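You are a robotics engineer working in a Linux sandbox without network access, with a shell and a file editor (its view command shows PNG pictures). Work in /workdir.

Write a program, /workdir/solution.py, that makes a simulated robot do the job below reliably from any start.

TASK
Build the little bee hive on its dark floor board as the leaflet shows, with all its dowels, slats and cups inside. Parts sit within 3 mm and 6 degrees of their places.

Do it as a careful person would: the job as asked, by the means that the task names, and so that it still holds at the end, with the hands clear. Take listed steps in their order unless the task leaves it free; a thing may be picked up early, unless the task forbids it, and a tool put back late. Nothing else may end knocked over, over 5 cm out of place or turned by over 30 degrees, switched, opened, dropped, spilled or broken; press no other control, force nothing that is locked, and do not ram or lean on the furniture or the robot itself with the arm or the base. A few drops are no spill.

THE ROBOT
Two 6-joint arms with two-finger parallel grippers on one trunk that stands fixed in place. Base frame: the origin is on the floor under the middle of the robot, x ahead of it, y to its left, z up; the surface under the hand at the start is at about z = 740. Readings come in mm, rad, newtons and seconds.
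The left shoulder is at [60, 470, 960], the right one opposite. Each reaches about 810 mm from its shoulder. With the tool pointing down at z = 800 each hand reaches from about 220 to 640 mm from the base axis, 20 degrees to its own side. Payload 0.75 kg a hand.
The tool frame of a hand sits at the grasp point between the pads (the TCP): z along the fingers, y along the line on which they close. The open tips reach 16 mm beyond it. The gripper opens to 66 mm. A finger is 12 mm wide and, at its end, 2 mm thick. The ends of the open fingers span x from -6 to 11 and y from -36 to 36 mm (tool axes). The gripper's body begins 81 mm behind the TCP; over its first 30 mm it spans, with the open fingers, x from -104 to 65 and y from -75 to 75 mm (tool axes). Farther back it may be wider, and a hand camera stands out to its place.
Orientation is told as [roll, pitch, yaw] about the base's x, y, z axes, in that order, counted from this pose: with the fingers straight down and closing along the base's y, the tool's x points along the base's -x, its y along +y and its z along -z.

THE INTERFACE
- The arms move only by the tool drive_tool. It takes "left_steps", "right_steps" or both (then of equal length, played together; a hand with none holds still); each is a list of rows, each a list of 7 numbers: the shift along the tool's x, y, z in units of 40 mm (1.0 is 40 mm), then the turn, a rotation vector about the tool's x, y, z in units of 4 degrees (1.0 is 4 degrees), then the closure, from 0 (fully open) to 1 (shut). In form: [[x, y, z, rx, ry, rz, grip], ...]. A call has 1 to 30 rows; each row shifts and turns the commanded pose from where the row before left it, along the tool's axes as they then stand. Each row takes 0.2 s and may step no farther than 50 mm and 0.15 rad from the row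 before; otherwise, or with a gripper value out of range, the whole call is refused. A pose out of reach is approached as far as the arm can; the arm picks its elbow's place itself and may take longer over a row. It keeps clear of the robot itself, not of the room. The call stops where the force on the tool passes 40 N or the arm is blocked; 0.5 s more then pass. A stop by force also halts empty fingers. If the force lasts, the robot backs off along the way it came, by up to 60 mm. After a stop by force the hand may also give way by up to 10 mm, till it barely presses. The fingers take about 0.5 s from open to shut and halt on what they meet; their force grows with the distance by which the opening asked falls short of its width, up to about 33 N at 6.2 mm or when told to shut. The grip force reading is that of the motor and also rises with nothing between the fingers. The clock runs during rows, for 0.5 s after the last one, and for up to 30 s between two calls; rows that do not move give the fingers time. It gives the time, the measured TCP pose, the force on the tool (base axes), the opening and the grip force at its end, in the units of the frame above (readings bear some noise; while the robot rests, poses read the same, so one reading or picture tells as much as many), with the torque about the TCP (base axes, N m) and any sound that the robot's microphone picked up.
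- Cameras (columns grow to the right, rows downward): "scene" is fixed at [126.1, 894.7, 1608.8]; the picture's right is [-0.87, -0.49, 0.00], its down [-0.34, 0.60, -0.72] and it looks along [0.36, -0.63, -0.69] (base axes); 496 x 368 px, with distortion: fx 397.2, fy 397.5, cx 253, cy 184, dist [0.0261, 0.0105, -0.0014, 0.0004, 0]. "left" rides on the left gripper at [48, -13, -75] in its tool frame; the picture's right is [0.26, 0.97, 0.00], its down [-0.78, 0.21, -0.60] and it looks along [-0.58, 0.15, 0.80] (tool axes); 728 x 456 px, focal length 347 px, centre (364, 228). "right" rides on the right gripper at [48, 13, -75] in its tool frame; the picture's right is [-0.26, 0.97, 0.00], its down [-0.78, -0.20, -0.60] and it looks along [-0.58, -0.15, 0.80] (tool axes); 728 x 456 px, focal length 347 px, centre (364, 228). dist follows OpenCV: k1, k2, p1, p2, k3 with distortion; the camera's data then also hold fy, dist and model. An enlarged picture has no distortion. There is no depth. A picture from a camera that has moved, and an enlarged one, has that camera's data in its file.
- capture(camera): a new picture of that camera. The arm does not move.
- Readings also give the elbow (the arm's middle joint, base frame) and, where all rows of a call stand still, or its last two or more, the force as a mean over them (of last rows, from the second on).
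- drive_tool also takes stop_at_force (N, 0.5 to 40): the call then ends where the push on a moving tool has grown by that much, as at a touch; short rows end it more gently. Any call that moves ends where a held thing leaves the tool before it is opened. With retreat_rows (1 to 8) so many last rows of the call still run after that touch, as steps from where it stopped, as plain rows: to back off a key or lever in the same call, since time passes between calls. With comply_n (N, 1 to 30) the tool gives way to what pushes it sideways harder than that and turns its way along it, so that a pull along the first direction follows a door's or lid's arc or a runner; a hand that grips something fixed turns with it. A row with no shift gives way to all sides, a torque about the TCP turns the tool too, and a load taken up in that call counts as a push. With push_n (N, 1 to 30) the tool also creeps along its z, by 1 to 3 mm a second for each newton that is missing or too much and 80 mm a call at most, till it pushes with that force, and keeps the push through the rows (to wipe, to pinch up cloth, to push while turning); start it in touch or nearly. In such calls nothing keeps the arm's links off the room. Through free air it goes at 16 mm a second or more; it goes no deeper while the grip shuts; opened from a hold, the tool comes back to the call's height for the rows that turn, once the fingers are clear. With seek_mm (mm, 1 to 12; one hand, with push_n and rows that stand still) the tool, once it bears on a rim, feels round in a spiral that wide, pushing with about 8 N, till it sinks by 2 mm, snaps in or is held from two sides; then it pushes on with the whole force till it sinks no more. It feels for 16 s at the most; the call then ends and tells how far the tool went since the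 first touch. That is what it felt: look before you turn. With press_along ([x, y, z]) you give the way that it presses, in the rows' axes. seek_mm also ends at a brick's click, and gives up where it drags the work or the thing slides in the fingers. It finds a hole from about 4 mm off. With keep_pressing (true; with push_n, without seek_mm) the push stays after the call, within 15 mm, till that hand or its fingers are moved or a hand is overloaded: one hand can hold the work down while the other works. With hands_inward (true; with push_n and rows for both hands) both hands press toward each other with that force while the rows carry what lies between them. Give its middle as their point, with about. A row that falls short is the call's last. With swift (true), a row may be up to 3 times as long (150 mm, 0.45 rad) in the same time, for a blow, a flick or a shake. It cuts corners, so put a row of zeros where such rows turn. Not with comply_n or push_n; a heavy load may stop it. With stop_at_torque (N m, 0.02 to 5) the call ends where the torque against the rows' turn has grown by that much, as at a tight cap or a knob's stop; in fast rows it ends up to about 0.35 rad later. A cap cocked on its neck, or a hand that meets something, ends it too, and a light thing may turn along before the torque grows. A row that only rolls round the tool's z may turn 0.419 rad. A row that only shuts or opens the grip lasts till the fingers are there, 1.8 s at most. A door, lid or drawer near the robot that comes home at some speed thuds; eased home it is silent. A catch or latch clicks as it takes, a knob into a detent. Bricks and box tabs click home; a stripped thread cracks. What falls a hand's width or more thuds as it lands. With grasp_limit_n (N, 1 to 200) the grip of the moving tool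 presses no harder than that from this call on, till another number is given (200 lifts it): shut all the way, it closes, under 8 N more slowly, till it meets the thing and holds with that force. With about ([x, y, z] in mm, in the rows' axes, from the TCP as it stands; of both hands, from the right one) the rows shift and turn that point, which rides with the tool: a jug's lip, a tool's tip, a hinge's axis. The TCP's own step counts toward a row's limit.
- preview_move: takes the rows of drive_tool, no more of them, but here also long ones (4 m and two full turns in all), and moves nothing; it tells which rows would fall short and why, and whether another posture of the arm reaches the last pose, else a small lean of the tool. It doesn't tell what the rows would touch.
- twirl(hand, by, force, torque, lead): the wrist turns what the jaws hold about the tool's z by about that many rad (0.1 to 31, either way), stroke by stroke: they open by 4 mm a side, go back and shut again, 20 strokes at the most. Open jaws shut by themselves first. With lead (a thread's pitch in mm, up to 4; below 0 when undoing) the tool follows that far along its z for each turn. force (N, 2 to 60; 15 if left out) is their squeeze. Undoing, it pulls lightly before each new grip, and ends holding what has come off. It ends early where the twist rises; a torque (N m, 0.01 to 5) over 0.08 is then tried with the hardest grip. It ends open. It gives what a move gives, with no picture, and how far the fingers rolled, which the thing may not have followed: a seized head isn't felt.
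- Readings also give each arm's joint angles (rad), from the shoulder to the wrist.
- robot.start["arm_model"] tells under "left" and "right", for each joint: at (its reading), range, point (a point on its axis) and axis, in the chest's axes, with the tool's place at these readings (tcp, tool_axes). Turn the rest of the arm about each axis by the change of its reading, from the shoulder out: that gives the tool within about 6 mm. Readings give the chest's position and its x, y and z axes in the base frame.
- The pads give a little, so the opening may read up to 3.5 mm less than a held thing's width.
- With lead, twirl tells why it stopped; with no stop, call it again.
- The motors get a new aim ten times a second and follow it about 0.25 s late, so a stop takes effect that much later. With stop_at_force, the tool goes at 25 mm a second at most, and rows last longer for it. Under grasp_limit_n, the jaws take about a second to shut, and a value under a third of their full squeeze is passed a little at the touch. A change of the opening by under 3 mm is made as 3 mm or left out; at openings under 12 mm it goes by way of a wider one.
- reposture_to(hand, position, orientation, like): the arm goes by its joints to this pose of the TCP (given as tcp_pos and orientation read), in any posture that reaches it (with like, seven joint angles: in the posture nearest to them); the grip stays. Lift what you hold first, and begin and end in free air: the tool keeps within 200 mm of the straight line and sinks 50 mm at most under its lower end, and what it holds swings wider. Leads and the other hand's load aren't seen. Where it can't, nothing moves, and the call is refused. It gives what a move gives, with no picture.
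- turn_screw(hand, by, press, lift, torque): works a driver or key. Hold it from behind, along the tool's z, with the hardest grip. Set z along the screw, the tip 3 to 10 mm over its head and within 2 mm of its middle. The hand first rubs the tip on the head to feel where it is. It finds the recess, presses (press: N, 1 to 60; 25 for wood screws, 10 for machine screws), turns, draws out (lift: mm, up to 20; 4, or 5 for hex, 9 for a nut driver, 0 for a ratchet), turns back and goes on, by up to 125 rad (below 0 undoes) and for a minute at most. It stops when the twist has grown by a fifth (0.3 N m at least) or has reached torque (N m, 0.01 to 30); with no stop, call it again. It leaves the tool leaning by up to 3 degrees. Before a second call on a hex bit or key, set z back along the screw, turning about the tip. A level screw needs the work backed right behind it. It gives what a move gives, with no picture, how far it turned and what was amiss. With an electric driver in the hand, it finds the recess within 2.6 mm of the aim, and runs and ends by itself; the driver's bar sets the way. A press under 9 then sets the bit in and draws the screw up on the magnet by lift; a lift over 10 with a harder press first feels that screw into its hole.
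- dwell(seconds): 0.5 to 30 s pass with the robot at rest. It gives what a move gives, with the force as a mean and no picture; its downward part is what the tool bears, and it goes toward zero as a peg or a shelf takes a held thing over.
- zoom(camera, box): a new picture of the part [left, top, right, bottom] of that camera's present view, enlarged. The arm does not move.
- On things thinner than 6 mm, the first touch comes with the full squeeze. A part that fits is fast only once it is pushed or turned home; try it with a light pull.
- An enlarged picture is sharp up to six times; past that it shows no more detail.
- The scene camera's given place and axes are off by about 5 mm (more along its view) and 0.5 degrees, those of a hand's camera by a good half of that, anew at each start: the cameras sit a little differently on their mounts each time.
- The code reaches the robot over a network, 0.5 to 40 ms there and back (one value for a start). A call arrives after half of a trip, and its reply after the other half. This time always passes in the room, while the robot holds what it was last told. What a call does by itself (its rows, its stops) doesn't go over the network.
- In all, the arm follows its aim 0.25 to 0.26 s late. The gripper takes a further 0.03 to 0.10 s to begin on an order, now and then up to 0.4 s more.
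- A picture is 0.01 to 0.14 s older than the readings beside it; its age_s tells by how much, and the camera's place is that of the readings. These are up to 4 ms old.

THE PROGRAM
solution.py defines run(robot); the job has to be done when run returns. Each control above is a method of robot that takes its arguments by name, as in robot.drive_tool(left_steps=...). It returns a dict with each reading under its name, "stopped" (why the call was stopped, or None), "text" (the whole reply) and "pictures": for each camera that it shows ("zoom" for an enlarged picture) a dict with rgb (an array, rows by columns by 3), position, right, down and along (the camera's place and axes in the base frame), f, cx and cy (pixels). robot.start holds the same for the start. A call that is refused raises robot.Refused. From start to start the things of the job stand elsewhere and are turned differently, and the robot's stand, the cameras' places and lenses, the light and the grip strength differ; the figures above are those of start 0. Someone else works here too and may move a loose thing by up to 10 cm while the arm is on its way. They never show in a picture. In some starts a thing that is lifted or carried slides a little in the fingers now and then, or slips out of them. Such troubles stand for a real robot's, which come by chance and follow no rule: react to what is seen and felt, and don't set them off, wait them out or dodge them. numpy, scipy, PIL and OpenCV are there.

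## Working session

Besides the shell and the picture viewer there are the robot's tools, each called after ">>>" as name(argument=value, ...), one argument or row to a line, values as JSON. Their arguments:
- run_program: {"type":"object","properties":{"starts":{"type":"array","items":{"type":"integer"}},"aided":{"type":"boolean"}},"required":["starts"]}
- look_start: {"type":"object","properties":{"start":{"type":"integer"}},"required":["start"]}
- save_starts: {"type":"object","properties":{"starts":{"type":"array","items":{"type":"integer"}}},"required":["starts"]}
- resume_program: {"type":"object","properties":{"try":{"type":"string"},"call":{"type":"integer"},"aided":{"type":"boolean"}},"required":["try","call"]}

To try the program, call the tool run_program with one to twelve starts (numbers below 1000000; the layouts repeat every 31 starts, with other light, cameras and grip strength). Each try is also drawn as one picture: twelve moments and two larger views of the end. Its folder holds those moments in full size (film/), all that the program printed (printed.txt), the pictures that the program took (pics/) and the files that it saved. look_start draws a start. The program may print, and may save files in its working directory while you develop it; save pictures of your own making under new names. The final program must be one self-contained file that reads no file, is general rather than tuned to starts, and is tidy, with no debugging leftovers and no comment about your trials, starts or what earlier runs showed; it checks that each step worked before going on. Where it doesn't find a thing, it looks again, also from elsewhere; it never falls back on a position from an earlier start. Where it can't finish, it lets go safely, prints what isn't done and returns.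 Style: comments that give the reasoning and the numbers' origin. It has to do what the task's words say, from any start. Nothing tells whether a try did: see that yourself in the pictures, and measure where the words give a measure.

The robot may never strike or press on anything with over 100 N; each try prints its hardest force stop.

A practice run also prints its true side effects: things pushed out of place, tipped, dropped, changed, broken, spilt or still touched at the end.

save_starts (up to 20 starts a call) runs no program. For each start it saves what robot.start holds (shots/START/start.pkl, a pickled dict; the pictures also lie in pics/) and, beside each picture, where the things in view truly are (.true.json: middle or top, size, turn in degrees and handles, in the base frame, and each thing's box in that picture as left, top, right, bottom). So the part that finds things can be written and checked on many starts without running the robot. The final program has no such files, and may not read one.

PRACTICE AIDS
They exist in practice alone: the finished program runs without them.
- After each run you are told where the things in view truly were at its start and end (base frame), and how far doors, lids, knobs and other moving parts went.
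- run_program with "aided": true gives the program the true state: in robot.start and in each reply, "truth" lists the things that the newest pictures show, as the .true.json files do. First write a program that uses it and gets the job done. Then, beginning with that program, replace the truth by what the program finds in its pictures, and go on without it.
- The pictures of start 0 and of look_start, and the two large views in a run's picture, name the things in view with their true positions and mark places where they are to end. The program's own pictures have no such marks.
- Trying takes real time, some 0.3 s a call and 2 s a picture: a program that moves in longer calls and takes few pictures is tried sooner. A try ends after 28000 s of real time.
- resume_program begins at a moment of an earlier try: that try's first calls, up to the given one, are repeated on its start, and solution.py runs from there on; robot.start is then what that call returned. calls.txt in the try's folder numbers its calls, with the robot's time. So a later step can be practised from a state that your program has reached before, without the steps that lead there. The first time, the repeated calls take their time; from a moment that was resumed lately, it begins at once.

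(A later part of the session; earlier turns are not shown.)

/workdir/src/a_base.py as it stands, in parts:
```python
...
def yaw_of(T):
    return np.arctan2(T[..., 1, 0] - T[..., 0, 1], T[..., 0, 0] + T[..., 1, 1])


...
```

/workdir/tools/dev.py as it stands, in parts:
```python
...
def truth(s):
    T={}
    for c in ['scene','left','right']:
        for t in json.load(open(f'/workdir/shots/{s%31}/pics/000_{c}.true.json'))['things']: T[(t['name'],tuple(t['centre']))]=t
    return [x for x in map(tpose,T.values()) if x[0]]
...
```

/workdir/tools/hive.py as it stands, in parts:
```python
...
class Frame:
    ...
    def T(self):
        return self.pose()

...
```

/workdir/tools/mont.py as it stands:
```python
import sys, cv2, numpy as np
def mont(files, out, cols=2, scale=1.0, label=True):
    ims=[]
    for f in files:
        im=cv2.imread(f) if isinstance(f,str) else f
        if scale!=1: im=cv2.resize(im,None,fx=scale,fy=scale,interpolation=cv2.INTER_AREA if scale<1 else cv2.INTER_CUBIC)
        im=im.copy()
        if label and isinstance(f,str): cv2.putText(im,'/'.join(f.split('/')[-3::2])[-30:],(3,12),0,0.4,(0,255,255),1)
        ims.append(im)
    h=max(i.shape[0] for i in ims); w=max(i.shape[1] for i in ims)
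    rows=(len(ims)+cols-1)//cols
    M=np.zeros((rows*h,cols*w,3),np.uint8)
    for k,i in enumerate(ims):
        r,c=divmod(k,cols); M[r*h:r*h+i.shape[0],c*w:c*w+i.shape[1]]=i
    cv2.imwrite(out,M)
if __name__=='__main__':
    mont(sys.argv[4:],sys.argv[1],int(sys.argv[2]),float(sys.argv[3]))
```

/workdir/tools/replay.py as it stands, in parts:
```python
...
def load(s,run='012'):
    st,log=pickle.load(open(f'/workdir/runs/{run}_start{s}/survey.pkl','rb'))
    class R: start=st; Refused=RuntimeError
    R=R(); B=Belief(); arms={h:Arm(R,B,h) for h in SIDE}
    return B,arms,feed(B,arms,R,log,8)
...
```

```bash
cd /workdir; cat src/d_vision.py
```

```text
# ---------------------------------------------------------------------------------------------
# Seeing: the edges of the parts' shapes are fitted to the edges in pictures
# ---------------------------------------------------------------------------------------------

class View:
    """A picture without distortion.  Points are given in its camera's axes: right, down, along."""

    def __init__(self, picture, camera):
        self.rgb, self.f, self.camera = picture["rgb"], picture["f"], camera
        self.centre = np.array([picture["cx"], picture["cy"]]) - 0.5
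        self.size = np.array(self.rgb.shape[1::-1])
        self.smooth = cv2.GaussianBlur(self.rgb.astype(np.float32), (0, 0), 0.8)
        self.robot = np.zeros(self.rgb.shape[:2], np.uint8)     # where the robot is in the way

    def project(self, points):
        depth = np.maximum(points[..., 2], 1e-3)
        return points[..., :2] * (self.f / depth)[..., None] + self.centre, depth

    def onto(self, uv, z):
        """Where the rays through pixels meet the level z, in the base frame."""
        T, xy = self.camera.T, (np.asarray(uv, float) - self.centre) / self.f
        ray = np.concatenate([xy, np.ones(xy.shape[:-1] + (1,))], -1) @ T[:3, :3].T
        return T[:3, 3] + ray * ((z - T[2, 3]) / np.minimum(ray[..., 2], -1e-3))[..., None]

    def free(self, uv, border=3):
        """Which pixels lie in the picture and not behind the robot."""
        inside = ((uv > border) & (uv < self.size - 1 - border)).all(-1)
        ij = np.clip(uv, 0, self.size - 1).astype(int)
        return inside & (self.robot[ij[..., 1], ij[..., 0]] == 0)

    def colours(self, uv):
        flat = uv.reshape(-1, uv.shape[-2], 2).astype(np.float32)
        found = cv2.remap(self.smooth, flat, None, cv2.INTER_LINEAR, borderMode=cv2.BORDER_REPLICATE)
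        return found.reshape(uv.shape[:-1] + (3,))

    def paint_robot(self, points, margin):
        """Marks the convex hull of these points, grown by so many pixels, as robot."""
        uv, depth = self.project(points)
        uv = uv[depth > 5]
        if len(uv) > 2:
            hull = cv2.convexHull(np.clip(uv, -2e4, 2e4).astype(np.int32))
            cv2.fillConvexPoly(self.robot, hull, 1)
            cv2.polylines(self.robot, [hull], True, 1, int(np.clip(2 * margin, 1, 200)))


def contrast(a, b):
    """How much two colours differ, and how bright they are.  A change of hue counts more than one
    of brightness alone, which wood grain and shadows make too."""
    mean = (a + b) / 2 + 20
    step = b - a
    size2 = (mean * mean).sum(-1)
    bright2 = (step * mean).sum(-1) ** 2 / size2
    return np.sqrt(bright2 + 6 * np.maximum((step * step).sum(-1) - bright2, 0)), np.sqrt(size2)


class Edges:
    """The points of a part's edges that a view should show, some pixels apart.

    poses tells where this part and those that may hide it are, in the camera's axes.
    """

    def __init__(self, view, part, poses, step):
        self.view, self.part, T = view, part, poses[part]
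        local, tangent, marks, small = part.shape.edges(inv(T)[:3, 3])
        points, tangent = apply(T, local), tangent @ T[:3, :3].T
        uv, depth = view.project(points)
        way = view.project(points + 0.1 * tangent)[0] - uv
        length = norm(way, axis=1) + 1e-9
        # Small features are sampled twice as closely as long edges.
        run = np.cumsum(np.minimum(10 * length * np.where(small, 2, 1) / step, 1))
        keep = (np.diff(np.floor(run), prepend=0) > 0) & view.free(uv) & (depth > 20)
        keep = np.flatnonzero(keep & (length > 0.015 * view.f / depth))     # not seen end on
        for other, T in poses.items():
            if len(keep):
                back = inv(T)
                keep = keep[~other.shape.hides(apply(back, points[keep]), back[:3, 3])]
        self.local, self.uv, self.marks = local[keep], uv[keep], marks[keep]
        self.way = way[keep] / length[keep, None]
        self.normal = self.way[:, ::-1] * [1, -1]
        self.noise = np.hypot(0.6, 0.15 * view.f / depth[keep])     # blur, and 0.15 mm of rounding

    def search(self, reach):
        """Finds the four clearest steps of colour within reach pixels across each point."""
        offsets = np.arange(-reach - 4, reach + 5, dtype=float)
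        across = self.uv[:, None] + offsets[:, None] * self.normal[:, None]
        profile = sum(self.view.colours(across + k * self.way[:, None]) for k in (-1.5, 0, 1.5)) / 3
        step, level = contrast(profile[:, :-2], profile[:, 2:])
        # A true edge is a sharp peak; grain and shadows are broad slopes.
        sharp = (step[:, 3:-3] - 0.7 * np.minimum(step[:, :-6], step[:, 6:])) / level[:, 3:-3]
        left, mid, right = step[:, 2:-4], step[:, 3:-3], step[:, 4:-2]
        peak = (mid >= left) & (mid > right) & self.view.free(across[:, 4:-4], 1)
        fine = offsets[4:-4] + 0.5 * (right - left) / np.maximum(2 * mid - left - right, 1e-6)
        self.strength = sharp ** 2 / (sharp ** 2 + 0.05 ** 2) * (sharp > 0)
        clear = np.where(peak, self.strength + 0.3 * np.minimum(sharp, 1), 0)
        best = np.argsort(-clear, axis=1)[:, :4]
        self.clear = np.take_along_axis(clear, best, 1)
        self.found = np.where(self.clear > 0, np.take_along_axis(fine, best, 1), 0)

    def offset(self, T):
        """How far across its edge each point has moved if the part stands at T."""
        return ((self.view.project(apply(T, self.local))[0] - self.uv) * self.normal).sum(-1)

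    def slope(self, T):
        """The change of the offsets for a twist of the part in its own axes."""
        uv, depth = self.view.project(apply(T, self.local))
        along = -((uv - self.view.centre) * self.normal).sum(1)
        per_mm = np.c_[self.normal * self.view.f, along] / depth[:, None] @ T[:3, :3]
        return np.c_[per_mm, np.cross(self.local, per_mm)]

    def hits(self):
        """For each point, from 0 to 1, how clearly an edge lies right there."""
        near = np.exp(-0.5 * (self.found / (1.6 * self.noise[:, None])) ** 2)
        return (np.minimum(self.clear, 1) * near).max(1)


class Fit:
    """Finds the errors of the belief that put the parts' edges on those in a view.

    It works on z, the parts' twists against the camera in units of their joint uncertainty.
    The parts in others only hide things.  The belief changes only with accept().
    """

    SHAPE_DOUBT = spread(0.15, 0.1)     # what no picture gets beyond, however many edges it shows

    def __init__(self, view, parts, others=(), guesses=3000):
        self.view, self.parts, self.belief = view, list(parts), view.camera.belief
        self.others = [p for p in others if p not in self.parts]
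        A = np.vstack([self.belief.jacobian(p, view.camera, p.T) for p in self.parts])
        own = np.diag(np.tile(self.SHAPE_DOUBT ** 2, len(self.parts)))
        self.L = np.linalg.cholesky(A @ self.belief.P @ A.T + own)
        self.G, self.own = self.belief.P @ A.T @ inv(self.L).T, own @ inv(self.L).T
        self.z, self.H = np.zeros(len(A)), np.eye(len(A))
        self.look(14)
        if self.edges:
            wide = guesses and max(map(self.doubt, self.edges)) > 2.5
            if wide:
                self.guess(guesses)
            self.refine(0.4 if wide else 1.0)
            self.refine(0.15)
            self.look(6)
        for e in self.edges:
            e.search(3)

    def poses(self, others=()):
        step = self.G @ self.z
        back = inv(self.view.camera.pose(step))
        poses = {p: back @ p.pose(step) for p in [*self.parts, *others]}
        for p, x in zip(self.parts, (self.own @ self.z).reshape(-1, 6)):
            poses[p] = poses[p] @ twist(x)
        return poses

    def look(self, step):
        self.seen = self.poses(self.others)
        self.edges = [e for e in (Edges(self.view, p, self.seen, step) for p in self.parts) if len(e.uv)]

    def jacobian(self, e, T):
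        k = 6 * self.parts.index(e.part)
        return e.slope(T) @ self.L[k:k + 6]

    def doubt(self, e):
        """How many pixels the edges may be off before the fit."""
        return np.percentile(norm(self.jacobian(e, self.seen[e.part]), axis=1), 80)

    def refine(self, scale):
        self.look(6)
        widths = [np.clip(scale * self.doubt(e), 1.5, 12) for e in self.edges]
        for e, width in zip(self.edges, widths):
            e.search(int(2.5 * width + 1))
        for cooling in (1, 1, 0.7, 0.5, 0.35, 0.2, 0.1, 0):
            self.H, g, poses = np.eye(len(self.z)), -self.z, self.poses()
            for e, width in zip(self.edges, widths):
                miss = e.found - e.offset(poses[e.part])[:, None]
                trust = e.clear * np.exp(-0.5 * (miss / np.hypot(cooling * width, 1.3 * e.noise)[:, None]) ** 2)
                trust /= trust.sum(1, keepdims=True) + 0.25
                J = self.jacobian(e, poses[e.part])
                worth = 0.25 / e.noise ** 2         # neighbouring points err alike: four count as one
                self.H += J.T @ (J * (worth * trust.sum(1))[:, None])
                g = g + J.T @ (worth * (trust * miss).sum(1))
            self.z = self.z + np.linalg.solve(self.H, g)

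    def guess(self, count):
        """Starts from the best of many random poses, since edges may be mistaken for others."""
        reach = int(np.clip(3 * max(map(self.doubt, self.edges)), 6, 90))
        J = np.vstack([self.jacobian(e, self.seen[e.part]) for e in self.edges]).astype(np.float32)
        for e in self.edges:
            e.search(reach)
        strength = np.vstack([e.strength for e in self.edges]).astype(np.float32)
        rng, rows = np.random.default_rng(0), np.arange(len(J))
        z = rng.normal(0, 1.2, (count, len(self.z)))
        shown = np.linalg.svd(J, full_matrices=False)
        shown = shown[2][shown[1] > 0.5 * np.sqrt(len(J))]      # the ways that move edges by 0.5 px
        for blur, jitter in ((reach / 12, 0.4), (reach / 20, 0.2), (reach / 40, 0.08), (0, 0)):
            blur, z = max(blur, 0.8), z @ shown.T @ shown
            soft = cv2.GaussianBlur(cv2.dilate(strength, np.ones((1, 1 + 2 * int(blur / 2)))), (0, 1), blur)
            soft -= soft.mean(1, keepdims=True)
            column = np.clip(z.astype(np.float32) @ J.T + reach + 0.5, 0, 2 * reach).astype(int)
            score = soft[rows, column].sum(1) - 0.0013 * len(J) * (z ** 2).sum(1)
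            best = z[np.argsort(-score)[:count // 40]]
            z = np.repeat(best, 20, axis=0)
            z = np.vstack([best, z + rng.normal(0, jitter, z.shape)])
        self.z = best[0]

    def quality(self, part=None, marks=False):
        """The share of expected edge points that were found, and how many were expected."""
        hits = [e.hits()[e.marks] if marks else e.hits() for e in self.edges if part in (None, e.part)]
        hits = np.concatenate(hits or [[]])
        return hits.sum() / max(len(hits), 1), len(hits)

    def accept(self):
        self.belief.correct(self.G @ self.z, self.G @ (np.eye(len(self.z)) - inv(self.H)) @ self.G.T)
```

```bash
cd /workdir; cat src/f_arm.py
```

```text
# ---------------------------------------------------------------------------------------------
# The arms.  Link lengths and joint ranges are those of robot.start["arm_model"].
# ---------------------------------------------------------------------------------------------

UPPER_ARM, FOREARM, HAND = np.array([59.55, 0, 300]), 300.0, 199.7
DOWN = np.diag([-1.0, 1.0, -1.0])       # the tool's axes with the fingers straight down
# Only one posture is used: elbow up and short of stretched (0.2), wrist bent down.
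LOWEST = np.array([-2.2, -1.2, 0.36, -2.6, 0.25, -2.9])
HIGHEST = np.array([2.2, 1.17, 2.6, 2.6, 2.1, 2.9])


def shoulder(hand):
    return shift(60, -470 * SIDE[hand], 960)


def chain(hand, q):
    """The tool's pose on the shoulder, and each joint's axis and a point on it."""
    s = SIDE[hand]
    upper = rot(2, s * q[0]) @ rot(1, q[1])
    fore = upper @ rot(1, q[2])
    bent = fore @ rot(2, s * q[3]) @ rot(1, q[4])
    elbow = upper @ UPPER_ARM
    wrist = elbow + FOREARM * fore[:, 2]
    axes = np.array([s * UP, upper[:, 1], fore[:, 1], s * fore[:, 2], bent[:, 1], s * bent[:, 2]])
    points = np.array([0 * UP, 0 * UP, elbow, wrist, wrist, wrist])
    return pose(bent @ rot(2, s * q[5]), wrist + HAND * bent[:, 2]), axes, points


def joint_jacobian(hand, q):
    """The tool's shift and turn, in base axes, for a turn of each joint."""
    T, axes, points = chain(hand, q)
    return np.c_[np.cross(axes, T[:3, 3] - points), axes].T


def solve(hand, T):
    """The joint angles for tool poses on the shoulder; out of reach, the elbow is stretched."""
    s, upper, kink = SIDE[hand], norm(UPPER_ARM), np.arctan2(UPPER_ARM[0], UPPER_ARM[2])
    w = T[..., :3, 3] - HAND * T[..., :3, 2]
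    waist = np.arctan2(w[..., 1], w[..., 0])
    bend = np.arccos(np.clip(((w * w).sum(-1) - upper ** 2 - FOREARM ** 2) / (2 * upper * FOREARM), -1, 1))
    lift = np.arctan2(norm(w[..., :2], axis=-1), w[..., 2]) - kink - np.arctan2(
        FOREARM * np.sin(bend), upper + FOREARM * np.cos(bend))
    M = np.swapaxes(rot(2, waist) @ rot(1, lift + bend + kink), -1, -2) @ T[..., :3, :3]
    return np.stack([s * waist, lift, bend + kink, s * np.arctan2(M[..., 1, 2], M[..., 0, 2]),
                     np.arccos(np.clip(M[..., 2, 2], -1, 1)), s * np.arctan2(M[..., 2, 1], -M[..., 2, 0])], -1)


def slack(q):
    """How far, in rad, the joints are from the nearest end of the range in use."""
    return np.minimum(q - LOWEST, HIGHEST - q).min(-1)


def pointing(heading, tilt):
    """The tool's axes with the fingers tilted from straight down toward the heading."""
    return rot(2, heading) @ rot(1, -np.asarray(tilt)) @ DOWN


class Links(Frame):
    """The arm from the shoulder to the tool.  Its local is the joints' offsets from their readings."""

    def __init__(self, belief, base, hand):
        # Seen against the parts, the wrist's readings are off by some degrees, the others by under one.
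        super().__init__(belief, base, np.zeros(6), rad([0.8, 0.5, 0.6, 3, 3.5, 3.5]))
        self.hand, self.q = hand, None

    def stepped(self, step):
        return self.local if step is None else self.local + step[self.index]

    def on_parent(self, step):
        return chain(self.hand, self.q + self.stepped(step))[0]

    def own_jacobian(self):
        _, axes, points = chain(self.hand, self.q + self.local)
        return adjoint(self.parent.T) @ np.c_[np.cross(points, axes), axes].T


# The gripper in its tool frame, measured in pictures of it; a finger's y counts from its face.
TIP_X, TIP_Z = 2.9, 16.0                # the middle of a fingertip's edge, which is 9.5 mm long
FINGER = [np.array([(-1.9, 0.2, 16), (7.6, 0.2, 16), (7.6, 2.9, 16), (-1.9, 2.9, 16), (18.5, 4, -36),
                    (18.5, 24, -36), (-20.5, 5, -36), (-20.5, 24, -36)]),
          np.array([(x, y, z) for x, z in ((18, -36), (26, -42), (29.5, -50), (27, -58), (20, -75),
                                           (-20, -36), (-28, -54), (-24, -75)) for y in (4.5, 26)])]
BODY = [np.array(list(itertools.product(*sides)), float) for sides in (
    ((-32, 32), (-76, 76), (-108, -70)),        # the rail
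    ((25, 68), (-28, 28), (-92, -66)),          # the camera
    ((-106, -25), (-28, 28), (-145, -95)),      # the housing opposite it
    ((-34, 34), (-34, 34), (-240, -100)))]      # the wrist
FULL_GAP = 66.0


def fingers(gap):
    return [(piece + [0, gap / 2, 0]) * [1, k, 1] for k in (-1, 1) for piece in FINGER]


def finger_edges(gap):
    s = Shape()
    for k in (-1, 1):
        y = gap / 2 + 0.2
        s.line((-1.9, k * y, 16), (7.6, k * y, 16))
        s.line((-1.9, k * y, 16), (-19.7, k * (y + 4.9), -34))
        s.line((7.6, k * (y + 2.9), 16), (13.9, k * (y + 15.2), -14))
    return s


class Arm:
    """Moves one arm, in terms of where its tool truly is.

    The motors are aimed past the wanted angles by what the joints will lag: the sag under the
    arm's weight, and the friction against the way each joint turns.
    """

    WANDER = spread(0.45, 0.13)         # what the offsets of base and joints leave unexplained

    def __init__(self, robot, belief, hand):
        self.robot, self.belief, self.hand, s = robot, belief, hand, SIDE[hand]
        self.base = Frame(belief, None, shoulder(hand), spread([12, 4, 1.5], [0.3, 0.3, 0]))
        self.links = Links(belief, self.base, hand)
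        self.tool = Frame(belief, self.links, np.eye(4), self.WANDER)
        mount = pose(rot(2, rad(90 + 14.85 * s)) @ rot(0, rad(-36.65)), (48.3, 12.6 * s, -74.9))
        self.camera = Frame(belief, self.tool, mount, spread([2, 2, 5], 0.3))
        self.tips = Part(belief, "fingers", self.tool, np.eye(4), spread(0, 0))
        self.held, self.load, self.grip = None, 0.0, 0.0
        self.learnt = np.zeros((3, 6))      # lag beyond the model: joints at rest, going up, going down
        self.note(robot.start)
        self.aim = chain(hand, self.q)[0]

    def note(self, reply):
        """Takes in the readings.  The joint angles come in coarse steps, so the pose refines them."""
        h = self.hand
        q = np.delete(reply[h + "_joint angles"], 2)
        read = pose(Rotation.from_euler("xyz", reply[h + "_orientation"]).as_matrix() @ DOWN, reply[h + "_tcp_pos"])
        noise = spread(0.1, 0.05)
        J = joint_jacobian(h, q) / noise[:, None]
        miss = between(shoulder(h) @ chain(h, q)[0], read) / noise
        self.q = q + np.linalg.solve(J.T @ J + np.eye(6) / 0.001 ** 2, J.T @ miss)
        self.gap, self.force = reply[h + "_finger_gap"], np.array(reply[h + "_wrist_force"])
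        self.suppose(self.q)

    def suppose(self, q):
        """Sets the frames to these readings.  What wanders is forgotten over about half a rad."""
        if self.links.q is not None:
            self.belief.fade(self.tool, np.exp(-2 * norm(q - self.links.q)), self.WANDER)
        self.links.q = q

    def joints_for(self, T):
        """The readings at which the tool truly is at T."""
        return solve(self.hand, inv(self.base.T) @ T @ inv(self.tool.local)) - self.links.local

    def tool_at(self, q):
        return self.base.T @ chain(self.hand, q + self.links.local)[0] @ self.tool.local

    def lag(self, q, way):
        """By how much the joints fall behind their aims; way is 1, -1 or 0 (at rest) for each.

        Masses (kg) are those of this kind of arm; stiffness and friction were fitted to readings.
        """
        T, axes, points = chain(self.hand, q)
        masses = [(1, 0.8, 0.68 * points[2]), (2, 0.73, 0.38 * points[2] + 0.62 * points[3]),
                  (5, 0.77, apply(T, (-8, 0, -135)))]
        if self.held:
            masses.append((5, self.load, apply(T @ self.held.local, (0, 0, 20))))
        torque = sum((np.cross(at - points, -9.81e-3 * kg * UP) * axes).sum(1) * (np.arange(6) <= last)
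                     for last, kg, at in masses)
        friction = np.array([0.2, 0.37, 0.35, 0.2, 0.2, 0.35]) + [0, 0.05, 0, 0, 0, 0] * np.abs(torque)
        return rad([0, 0.16, 0.145, 1.15, 1, 1] * torque - way * friction) + self.learnt[way, range(6)]

    def drive(self, aims, **options):
        """Sends the motors through these joint angles, one to a row (0.2 s)."""
        rows = []
        for q in aims:
            goal = chain(self.hand, q)[0]
            step = between(self.aim, goal)
            pieces = int(max(norm(step[:3]) / 48, norm(step[3:]) / 0.145)) + 1      # a row's limits
            for _ in range(pieces):
                before, self.aim = self.aim, moved(self.aim, step / pieces)
                rows.append([*map(float, untwist(inv(before) @ self.aim) / spread(40, 4)), self.grip])
        for k in range(0, len(rows), 30):
            reply = self.robot.drive_tool(**{self.hand + "_steps": rows[k:k + 30]}, **options)
            self.note(reply)
            if reply["stopped"]:
                self.aim = chain(self.hand, self.q - self.lag(self.q, np.zeros(6, int)))[0]
                return reply["stopped"]

    def follow(self, path, free=True, **options):
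        """Moves through these readings, one to a row.  In free air it learns from where it ends."""
        path = np.asarray(path)
        steps = np.diff(path, axis=0, prepend=[self.q])
        ways = np.sign(steps).astype(int) * (np.abs(steps).sum(0) > rad(0.1))
        for k in range(1, len(ways)):
            ways[k] = np.where(ways[k], ways[k], ways[k - 1])
        stopped = self.drive([q - self.lag(q, way) for q, way in zip(path, ways)], **options)
        if free and not stopped:
            turned = np.abs(steps[-3:].sum(0)) > rad(0.4)
            self.learnt[ways[-1], range(6)] += 0.4 * np.clip(self.q - path[-1], -0.01, 0.01) * turned
            self.learnt[0] = self.learnt[1:].mean(0)
        return stopped

    def rows_between(self, a, b, pace):
        """Readings on a straight line from a to b, about pace mm of the hand's way apart, eased."""
        step = joint_jacobian(self.hand, (a + b) / 2) @ (b - a)
        count = int(max(norm(step[:3]), 300 * norm(step[3:]), 200 * np.abs(b - a).max()) / pace) + 1
        s = np.linspace(0, 1, count + 1 + (count > 2))[1:]
        return a + (0.5 * s + 0.25 - 0.25 * np.cos(np.pi * s))[:, None] * (b - a)

    def set_grip(self, gap, **options):
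        self.grip = float(np.clip(1 - gap / FULL_GAP, 0, 1))
        self.note(self.robot.drive_tool(**{self.hand + "_steps": [[0] * 6 + [self.grip]]}, **options))

    def picture(self, box=None, masked=True):
        """A view from the hand's camera, enlarged if a box is given."""
        if box is None:
            view = View(self.robot.capture(camera=self.hand)["pictures"][self.hand], self.camera)
        else:
            view = View(self.robot.zoom(camera=self.hand, box=box)["pictures"]["zoom"], self.camera)
        view.q = self.q
        for piece in fingers(self.gap) if masked else ():
            view.paint_robot(apply(inv(self.camera.local), piece), view.f / 110)
        return view

    def find_mount(self):
        """The camera sits some mm off its told place; its own view of the fingers tells how."""
        for gap in (FULL_GAP, 30, 12, FULL_GAP):
            self.set_grip(gap)
            self.tips.shape = finger_edges(self.gap)
            fit = Fit(self.picture(masked=False), [self.tips])
            if fit.quality()[0] > 0.6:
                fit.accept()
```

```bash
cd /workdir; cat tools/dev.py tools/replay.py tools/build.py; cat solution.py; ls runs/012_start0; cat shots/0/*.true.json | head -c 2500
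```

```text
import sys,os,time,json,pickle
os.environ.setdefault('OMP_NUM_THREADS','1'); sys.path.insert(0,'/workdir/tools')
import numpy as np, cv2
from hive import *
import hive as hv
from mont import mont
np.set_printoptions(precision=2,suppress=True,linewidth=190)
KIND={'nest box':'nest','brood box':'brood','honey box':'honey','hive lid':'lid','hive dowel':'dowel','entrance plate':'plate','bamboo slat':'slat','feeder cup':'cup','vent bung':'bung','hive floor':'floor','slat rest':'rest','dowel block':'tray'}
def tpose(t):
    k=KIND.get(t['name']); c=t['centre']
    P=upright(c[0],c[1],t['foot_top_z'][0],rad(t['yaw']+90))
    return k,P@shift({'nest':5,'plate':7.5,'floor':7.5}.get(k,0))
def truth(s):
    T={}
    for c in ['scene','left','right']:
        for t in json.load(open(f'/workdir/shots/{s%31}/pics/000_{c}.true.json'))['things']: T[(t['name'],tuple(t['centre']))]=t
    return [x for x in map(tpose,T.values()) if x[0]]
def deg6(x): return np.r_[x[:3],np.degrees(x[3:])]
def draw(fit,scale=1,im=None):
    view=fit.view
    if im is None:
        im=view.rgb[:,:,::-1].copy(); im[view.robot>0]=im[view.robot>0]*.7+np.array([50,0,0])
        if scale!=1: im=cv2.resize(im,None,fx=scale,fy=scale,interpolation=cv2.INTER_CUBIC)
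    for e in fit.edges:
        for (u,v),h in zip(e.uv,e.hits()):
            cv2.circle(im,(int(((u+.5)*scale-.5)*16),int(((v+.5)*scale-.5)*16)),14,(0,255,0) if h>.4 else (255,0,255),-1,cv2.LINE_AA,4)
    return im
class Rec:
    """records all replies"""
    def __init__(s,robot): s.r=robot; s.start=robot.start; s.Refused=robot.Refused; s.log=[]
    def __getattr__(s,n):
        def f(**k):
            r=getattr(s.r,n)(**k); s.log.append((n,k,r)); return r
        return f
class Play:
    def __init__(s,start,log): s.start=start; s.log=list(log); s.Refused=RuntimeError
    def __getattr__(s,n):
        def f(**k):
            m,_,r=s.log.pop(0); assert m==n,(m,n); return r
        return f
def startno(): return int(os.getcwd().split('start')[-1].split('_')[0])
from dev import *
def load(s,run='012'):
    st,log=pickle.load(open(f'/workdir/runs/{run}_start{s}/survey.pkl','rb'))
    class R: start=st; Refused=RuntimeError
    R=R(); B=Belief(); arms={h:Arm(R,B,h) for h in SIDE}
    return B,arms,feed(B,arms,R,log,8)
def feed(B,arms,R,log,mounts=0):
    views=[]; n=0
    for name,k,r in log:
        if name=='drive_tool':
            a=arms[[x for x in k if x.endswith('_steps')][0][:-6]]; a.note(r)
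        elif k['camera']!='scene':
            a=arms[k['camera']]; R.capture=R.zoom=lambda **kw:r; n+=1
            if n<=mounts:
                a.tips.shape=finger_edges(a.gap); f=Fit(a.picture(masked=False),[a.tips])
                if f.quality()[0]>.6: f.accept()
                else: print('mount fit poor',f.quality())
            else:
                v=a.picture(k.get('box')); v.arm=a; views.append(v)
    return views
FLOOR={0:(500,120),1:(500,120),4:(550,-30),6:(500,220),10:(600,120),15:(550,-30)}
def seeded(s):
    B,arms,views=load(s); parts=[]
    tr=truth(s)+[('floor',upright(*FLOOR[s],740)),('tray',upright(FLOOR[s][0]-135,FLOOR[s][1]+205,740))]+([('bung',upright(414,529,740) if s==0 else upright(289,416,740))] if s<2 else [])
    for k,T in tr: parts.append(Part(B,k,None,T,spread([8,8,0],[0,0,.5]) if k in('floor','tray') else spread([.5,.5,0],[0,0,.5])))
    big=[p for p in parts if p.kind in('nest','brood','honey','lid')]
    for rnd in range(2):
        for v in views:
            v.arm.suppose(v.q); f=Fit(v,big if rnd==0 else big+[p for p in parts if p.kind in('floor','tray')],parts,8000); q=f.quality()
            if q[0]>.65 and q[1]>80: f.accept()
            v.qual=q
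    return B,arms,views,parts
import glob,sys
src=''.join(open(f).read() for f in sorted(glob.glob('/workdir/src/[a-z]_*.py')))
open('/workdir/tools/hive.py','w').write(src)
import sys; sys.path.insert(0,'/workdir/tools')
from dev import *
def run(robot):
    R=Rec(robot); B=Belief(); arms={h:Arm(R,B,h) for h in SIDE}; s=startno(); views=[]; out=open('log.txt','w')
    def go(a,T):
        q=a.joints_for(T); st=a.follow(a.rows_between(a.q,q,45)); print(a.hand,st,deg6(between(T,a.tool.T)),slack(q).round(2),file=out)
    def polar(a,az,r,z,tilt):
        az=rad(az)*SIDE[a.hand]; return pose(pointing(az,rad(tilt)),shoulder(a.hand)[:3,3]*[1,1,0]+[r*np.cos(az),r*np.sin(az),z])
    for a in arms.values(): go(a,polar(a,-20,260,1080,0)); a.find_mount(); print(deg6(untwist(a.camera.local)),file=out)
    for h,a in arms.items():
        for k,az in enumerate((-30,0,30,58)):
            for r,tilt in ((220,-8),(370,-5),(520,5))[::(-1)**k]:
                if az==-30 and r==220: continue
                go(a,polar(a,az,r+(az==58)*30,1070,tilt+(az==58)*5)); a.picture()
        go(a,polar(a,-50,240,1080,0))
    for box in ([0,0,496,368],[0,100,300,323],[180,40,440,233],[100,145,400,368]): R.zoom(camera='scene',box=box)
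    pickle.dump((robot.start,R.log),open('survey.pkl','wb'))
    if s in (0,1):
        import kin
        R.log=[]; tr=truth(s); tr.append(('bung',upright(414,529,740) if s==0 else upright(289,416,740)))
        for kind in ('dowel','bung','plate','cup','slat'):
            T=[T for k,T in tr if k==kind][-1]; a=arms['right' if kind in('cup','slat') else 'left']
            X=T[:3,3]+[0,0,15]; a0=np.degrees(np.arctan2(X[1]+470*SIDE[a.hand],X[0]-60))
            for daz,tilt,dist in ((0,0,210),(-50,25,230),(50,25,230)):
                P=kin.lookat(a.hand,X,a0+daz,tilt,dist,.2); P[2,3]=max(P[2,3],835)
                if slack(a.joints_for(P))<0: continue
                go(a,shift(0,0,100)@P); go(a,P); a.picture(); a.picture([364-121,160-76,364+121,160+76]); go(a,shift(0,0,100)@P)
        pickle.dump(R.log,open('close.pkl','wb'))
calls.txt
close.pkl
film
film.png
log.txt
pics
printed.txt
solution.py
survey.pklcat: 'shots/0/*.true.json': No such file or directory
```

View /workdir/start0/pics/000_scene.png

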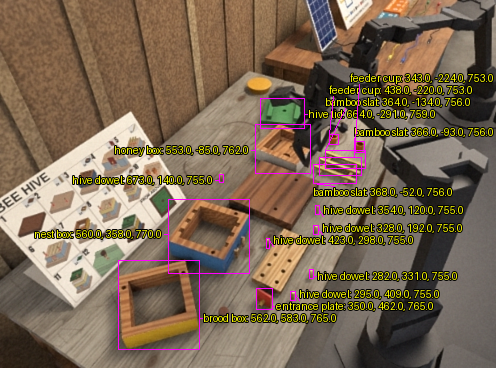

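```bash
cd /workdir; cat > /tmp/l.py <<'E'
import sys; sys.path.insert(0,'/workdir/tools')
from dev import *
for s in range(20):
    tr=truth(s)
    print(s,' '.join(f"{k[:2]}({T[0,3]:.0f},{T[1,3]:.0f},{np.degrees(yaw_of(T)):.0f})" if k not in('dowel','cup','bung') else f"{k[:2]}({T[0,3]:.0f},{T[1,3]:.0f})" for k,T in sorted(tr,key=lambda x:x[0])))
E
python3 /tmp/l.py; python3 -c "
import json
d=json.load(open('/workdir/shots/0/pics/000_scene.true.json'))
for t in d['things'][:16]: print({k:v for k,v in t.items() if k not in('box',)})" | cut -c1-250 | awk 'NR<=3 || NR>8'
```

```text
0 br(562,583,136) cu(438,-220) cu(343,-224) do(295,409) do(354,120) do(282,331) do(328,192) do(673,140) do(423,298) ho(553,-85,-4) li(664,-291,-161) ne(565,359,7) pl(349,455,-97) sl(368,-52,-3) sl(366,-93,-3) sl(364,-134,-3)
1 br(468,590,177) cu(439,-286) cu(272,-158) do(361,204) do(532,473) do(294,185) do(345,501) do(345,441) do(290,97) ho(600,-99,3) li(648,-305,13) ne(526,345,85) pl(274,363,152) sl(386,-58,-7) sl(381,-99,-7) sl(376,-140,-7)
2 br(520,643,-176) cu(335,-260) cu(395,-256) do(367,570) do(300,358) do(311,469) do(365,38) do(310,135) do(379,495) ho(582,-92,-12) li(625,-333,10) ne(562,392,85) pl(291,249,-51) sl(347,-70,19) sl(361,-109,19) sl(375,-148,19)
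3 br(569,453,-112) cu(461,-415) cu(465,-319) do(327,342) do(357,340) do(413,98) do(425,424) do(336,261) do(311,-75) ho(582,-189,-4) li(626,-421,23) ne(611,236,85) pl(410,360,90) sl(408,-149,-15) sl(397,-188,-15) sl(386,-228,-15)
4 br(561,429,-128) cu(485,-353) cu(306,-273) do(356,24) do(330,270) do(361,340) do(303,-25) do(504,263) do(319,441) ho(741,-234,96) li(642,-491,-116) ne(623,181,5) pl(364,-109,145) sl(419,-202,32) sl(441,-237,32) sl(463,-273,32)
5 br(482,540,-173) cu(423,-294) cu(348,-259) do(296,250) do(357,153) do(322,92) do(466,200) do(288,188) do(302,136) ho(582,-154,27) li(575,-394,131) ne(549,315,6) pl(332,415,0) sl(357,-94,25) sl(374,-131,25) sl(392,-169,25)
6 br(566,711,41) cu(344,147) cu(398,-243) do(438,454) do(325,301) do(394,586) do(271,384) do(353,225) do(281,159) ho(558,7,-5) li(563,-224,31) ne(569,437,-170) pl(549,559,-110) sl(365,39,-24) sl(348,1,-24) sl(331,-37,-24)
7 br(519,529,-59) cu(420,-324) cu(421,-261) do(351,323) do(345,385) do(322,526) do(408,152) do(391,53) do(503,244) ho(593,-166,84) li(567,-438,158) ne(634,281,-102) pl(332,73,143) sl(405,-79,0) sl(405,-120,0) sl(405,-162,0)
8 br(527,742,-10) cu(287,-102) cu(444,-182) do(283,613) do(619,610) do(303,418) do(354,193) do(326,311) do(302,564) ho(577,-2,159) li(637,-242,53) ne(566,460,-138) pl(334,244,-173) sl(362,42,3) sl(364,1,3) sl(366,-41,3)
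9 br(531,589,125) bu(354,135) cu(310,-176) cu(345,-274) do(453,438) do(301,267) do(276,384) do(301,233) do(641,104) ho(596,-128,2) li(584,-365,120) ne(606,339,7) pl(277,101,-143) sl(326,-34,0) sl(326,-75,0) sl(327,-117,0)
10 br(603,601,-80) cu(478,-239) cu(404,-191) do(393,477) do(447,525) do(547,255) do(383,391) do(556,315) do(422,112) ho(701,-116,93) li(627,-368,-34) ne(681,355,177) pl(539,434,-27) sl(504,-41,16) sl(515,-80,16) sl(527,-120,16)
11 br(555,483,-101) cu(300,23) cu(481,-316) do(396,396) do(391,342) do(274,406) do(428,372) do(437,212) do(324,75) ho(578,-190,-171) li(618,-478,-146) ne(580,256,-83) pl(393,451,91) sl(367,-148,6) sl(372,-189,6) sl(376,-230,6)
12 br(573,601,59) cu(288,-261) cu(342,-223) do(345,164) do(384,540) do(318,114) do(273,416) do(341,448) do(268,310) ho(560,-92,-1) li(528,-316,-41) ne(545,352,21) pl(392,490,-106) sl(352,-47,23) sl(368,-85,23) sl(384,-123,23)
13 br(498,522,-159) cu(283,-370) cu(345,38) do(342,90) do(300,66) do(357,440) do(338,395) do(358,-66) do(431,372) ho(561,-207,167) li(509,-465,-45) ne(603,237,3) pl(290,239,55) sl(350,-130,-4) sl(347,-172,-4) sl(344,-213,-4)
14 br(515,593,24) cu(330,-322) cu(355,-267) do(328,76) do(569,226) do(432,431) do(507,215) do(315,447) do(417,29) ho(676,-154,15) li(552,-460,10) ne(617,330,-1) pl(327,325,137) sl(490,-134,-14) sl(480,-174,-14) sl(470,-214,-14)
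15 br(607,425,-99) cu(446,-463) cu(378,-485) do(353,278) do(342,161) do(325,46) do(364,-75) do(320,365) do(354,367) ho(607,-310,81) li(587,-525,-177) ne(571,187,98) pl(382,29,-99) sl(407,-233,5) sl(411,-274,5) sl(415,-315,5)
16 br(579,543,-177) bu(451,422) cu(505,-141) cu(457,-290) do(327,343) do(385,133) do(342,256) do(489,-57) do(309,282) ho(663,-145,82) li(609,-380,-144) ne(565,321,89) pl(335,194,-57) sl(379,-105,1) sl(380,-147,1) sl(380,-188,1)
17 br(537,670,-68) cu(343,153) cu(284,-158) do(270,387) do(331,489) do(508,293) do(656,545) do(358,571) do(287,177) ho(547,-36,-2) li(579,-280,99) ne(566,407,-91) pl(295,311,-153) sl(360,8,10) sl(367,-33,10) sl(374,-74,10)
18 br(562,663,-163) cu(367,-220) cu(372,-118) do(383,506) do(415,506) do(331,428) do(503,511) do(330,135) do(470,530) ho(591,-47,-106) li(705,-314,148) ne(602,401,2) pl(327,241,161) sl(405,21,0) sl(405,-20,0) sl(405,-62,0)
19 br(455,497,178) cu(330,-292) cu(469,-247) do(599,512) do(338,354) do(413,393) do(351,166) do(358,81) do(348,236) ho(611,-163,-4) li(570,-426,116) ne(582,310,-1) pl(374,41,106) sl(433,-74,-4) sl(430,-116,-4) sl(427,-157,-4)
{'name': 'nest box', 'centre': [560.0, 358.0, 770.0], 'size': [160.0, 170.0, 60.0], 'yaw': -83.0, 'tilt': 0, 'foot_top_z': [740.0, 800.0]}
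{'name': 'brood box', 'centre': [562.0, 583.0, 765.0], 'size': [160.0, 160.0, 50.0], 'yaw': 46.0, 'tilt': 0, 'foot_top_z': [740.0, 790.0]}
{'name': 'honey box', 'centre': [553.0, -85.0, 762.0], 'size': [160.0, 160.0, 45.0], 'yaw': -94.0, 'tilt': 0, 'foot_top_z': [740.0, 785.0]}
{'name': 'hive dowel', 'centre': [673.0, 140.0, 755.0], 'size': [10.0, 10.0, 30.0], 'yaw': 144.0, 'tilt': 0, 'foot_top_z': [740.0, 770.0]}
{'name': 'hive dowel', 'centre': [423.0, 298.0, 755.0], 'size': [10.0, 10.0, 30.0], 'yaw': -6.0, 'tilt': 0, 'foot_top_z': [740.0, 770.0]}
{'name': 'entrance plate', 'centre': [350.0, 462.0, 765.0], 'size': [40.0, 20.0, 50.0], 'yaw': 173.0, 'tilt': 0, 'foot_top_z': [740.0, 790.0]}
{'name': 'bamboo slat', 'centre': [368.0, -52.0, 756.0], 'size': [12.0, 140.0, 8.0], 'yaw': -93.0, 'tilt': 0, 'foot_top_z': [752.0, 760.0]}
{'name': 'bamboo slat', 'centre': [366.0, -93.0, 756.0], 'size': [12.0, 140.0, 8.0], 'yaw': -93.0, 'tilt': 0, 'foot_top_z': [752.0, 760.0]}
{'name': 'bamboo slat', 'centre': [364.0, -134.0, 756.0], 'size': [12.0, 140.0, 8.0], 'yaw': -93.0, 'tilt': 0, 'foot_top_z': [752.0, 760.0]}
{'name': 'feeder cup', 'centre': [438.0, -220.0, 753.0], 'size': [28.0, 28.0, 26.0], 'yaw': -124.0, 'tilt': 0, 'foot_top_z': [740.0, 766.0]}
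{'name': 'feeder cup', 'centre': [343.0, -224.0, 753.0], 'size': [28.0, 28.0, 26.0], 'yaw': 143.0, 'tilt': 0, 'foot_top_z': [740.0, 766.0]}
```

```bash
cd /workdir; ls view | head -80; ls runs/012_start0/pics | head -70 | tr '\n' ' '
```

```text
a.png
b.png
c.png
tour.pkl
000_left.json 000_left.png 000_right.json 000_right.png 000_scene.json 000_scene.png 003_left.json 003_left.png 005_left.json 005_left.png 008_left.json 008_left.png 010_left.json 010_left.png 014_right.json 014_right.png 016_right.json 016_right.png 018_right.json 018_right.png 020_right.json 020_right.png 023_left.json 023_left.png 025_left.json 025_left.png 027_left.json 027_left.png 030_left.json 030_left.png 032_left.json 032_left.png 034_left.json 034_left.png 036_left.json 036_left.png 039_left.json 039_left.png 041_left.json 041_left.png 043_left.json 043_left.png 046_left.json 046_left.png 050_right.json 050_right.png 052_right.json 052_right.png 054_right.json 054_right.png 057_right.json 057_right.png 059_right.json 059_right.png 061_right.json 061_right.png 063_right.json 063_right.png 066_right.json 066_right.png 068_right.json 068_right.png 070_right.json 070_right.png 073_right.json 073_right.png 075_zoom.json 075_zoom.png 076_zoom.json 076_zoom.png 
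```

```bash
cd /workdir; python3 - <<'E'
import cv2,glob,numpy as np
fs=sorted(glob.glob('runs/012_start0/pics/*_zoom.png'))[:4]
print(fs)
ims=[cv2.imread(f) for f in fs]
print([i.shape for i in ims])
ims=[cv2.resize(i,(800,594)) for i in ims]
cv2.imwrite('view/a.png',np.vstack([np.hstack(ims[:2]),np.hstack(ims[2:4])]))
E
cat runs/012_start0/calls.txt | tail -5; cat tools/mont.py
```

```text
['runs/012_start0/pics/075_zoom.png', 'runs/012_start0/pics/076_zoom.png', 'runs/012_start0/pics/077_zoom.png', 'runs/012_start0/pics/078_zoom.png']
[(369, 496, 3), (369, 496, 3), (369, 496, 3), (369, 496, 3)]
139 151.5 s drive_tool
140 152.9 s drive_tool
141 152.9 s capture
142 152.9 s zoom
143 154.3 s drive_tool
import sys, cv2, numpy as np
def mont(files, out, cols=2, scale=1.0, label=True):
    ims=[]
    for f in files:
        im=cv2.imread(f) if isinstance(f,str) else f
        if scale!=1: im=cv2.resize(im,None,fx=scale,fy=scale,interpolation=cv2.INTER_AREA if scale<1 else cv2.INTER_CUBIC)
        im=im.copy()
        if label and isinstance(f,str): cv2.putText(im,'/'.join(f.split('/')[-3::2])[-30:],(3,12),0,0.4,(0,255,255),1)
        ims.append(im)
    h=max(i.shape[0] for i in ims); w=max(i.shape[1] for i in ims)
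    rows=(len(ims)+cols-1)//cols
    M=np.zeros((rows*h,cols*w,3),np.uint8)
    for k,i in enumerate(ims):
        r,c=divmod(k,cols); M[r*h:r*h+i.shape[0],c*w:c*w+i.shape[1]]=i
    cv2.imwrite(out,M)
if __name__=='__main__':
    mont(sys.argv[4:],sys.argv[1],int(sys.argv[2]),float(sys.argv[3]))
```

View /workdir/view/a.png

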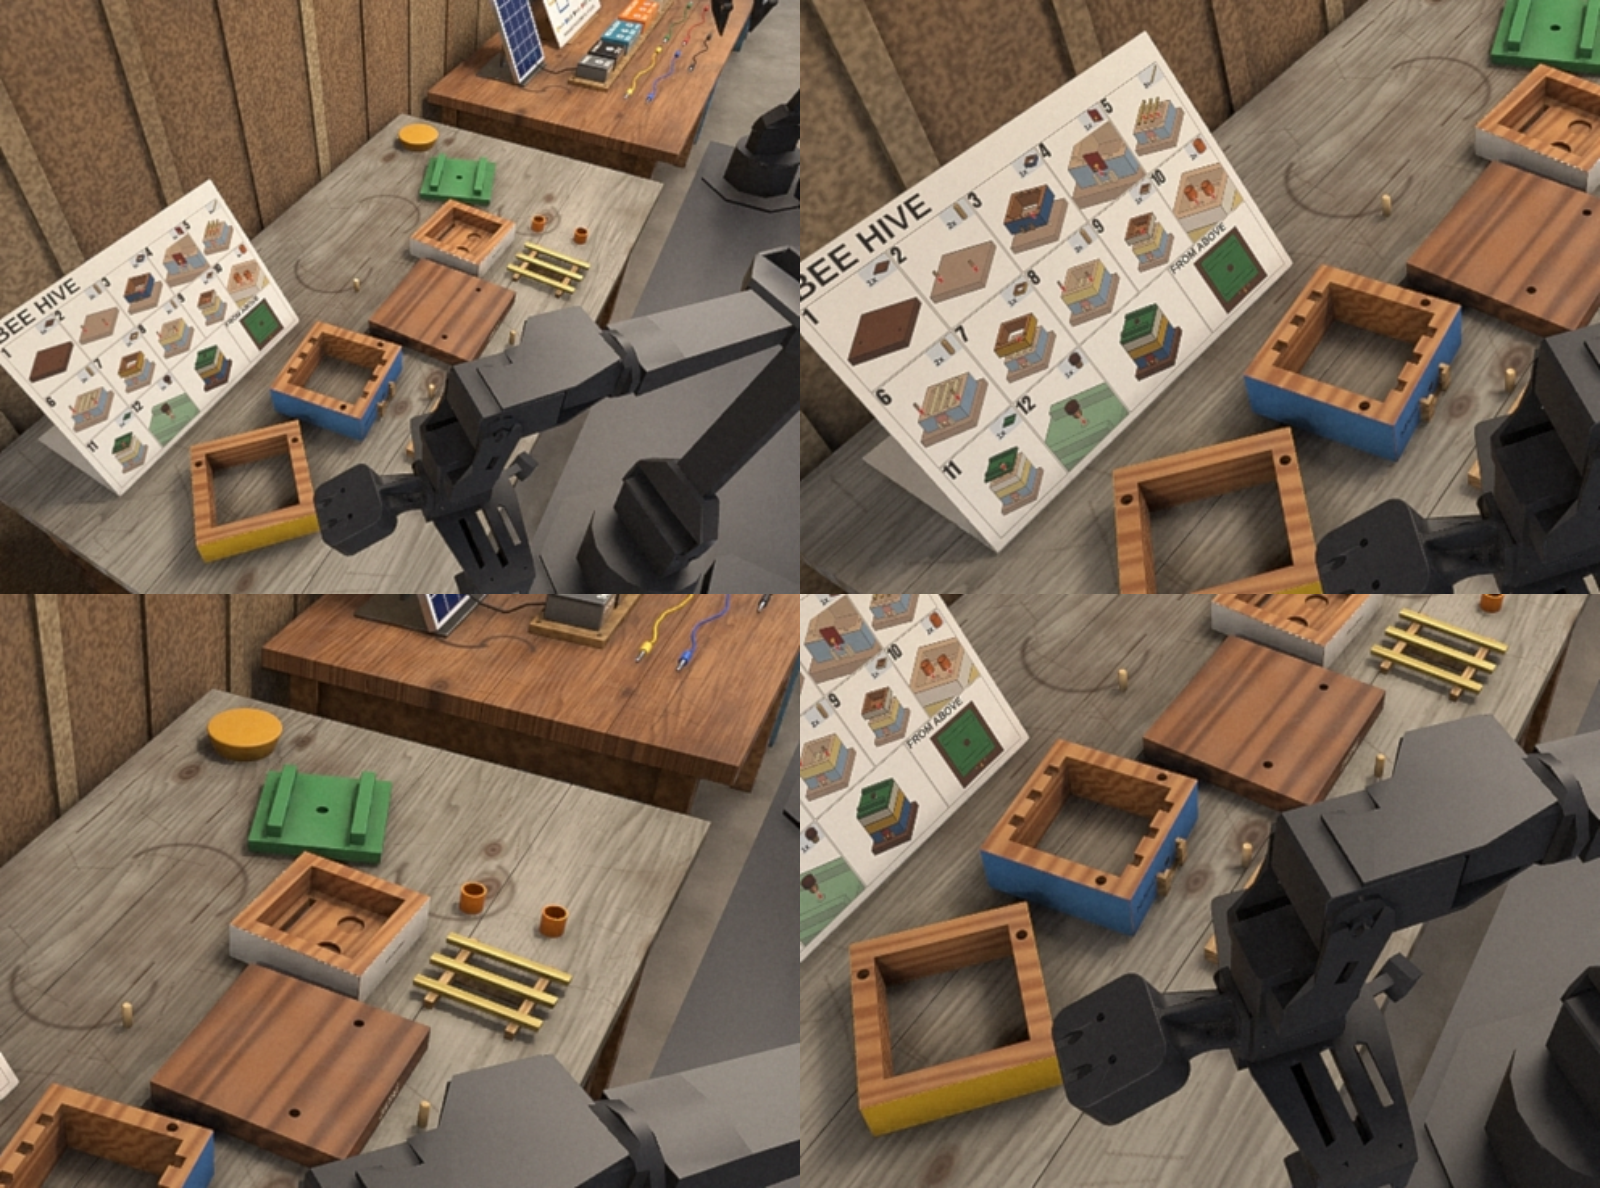

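```bash
cd /workdir; python3 tools/build.py; python3 tools/mont.py view/a.png 3 0.72 $(ls runs/012_start4/pics/*_left.png | sed -n '8,16p') $(ls runs/012_start4/pics/*_right.png | sed -n '8,16p')
```

```text
(no output)
```

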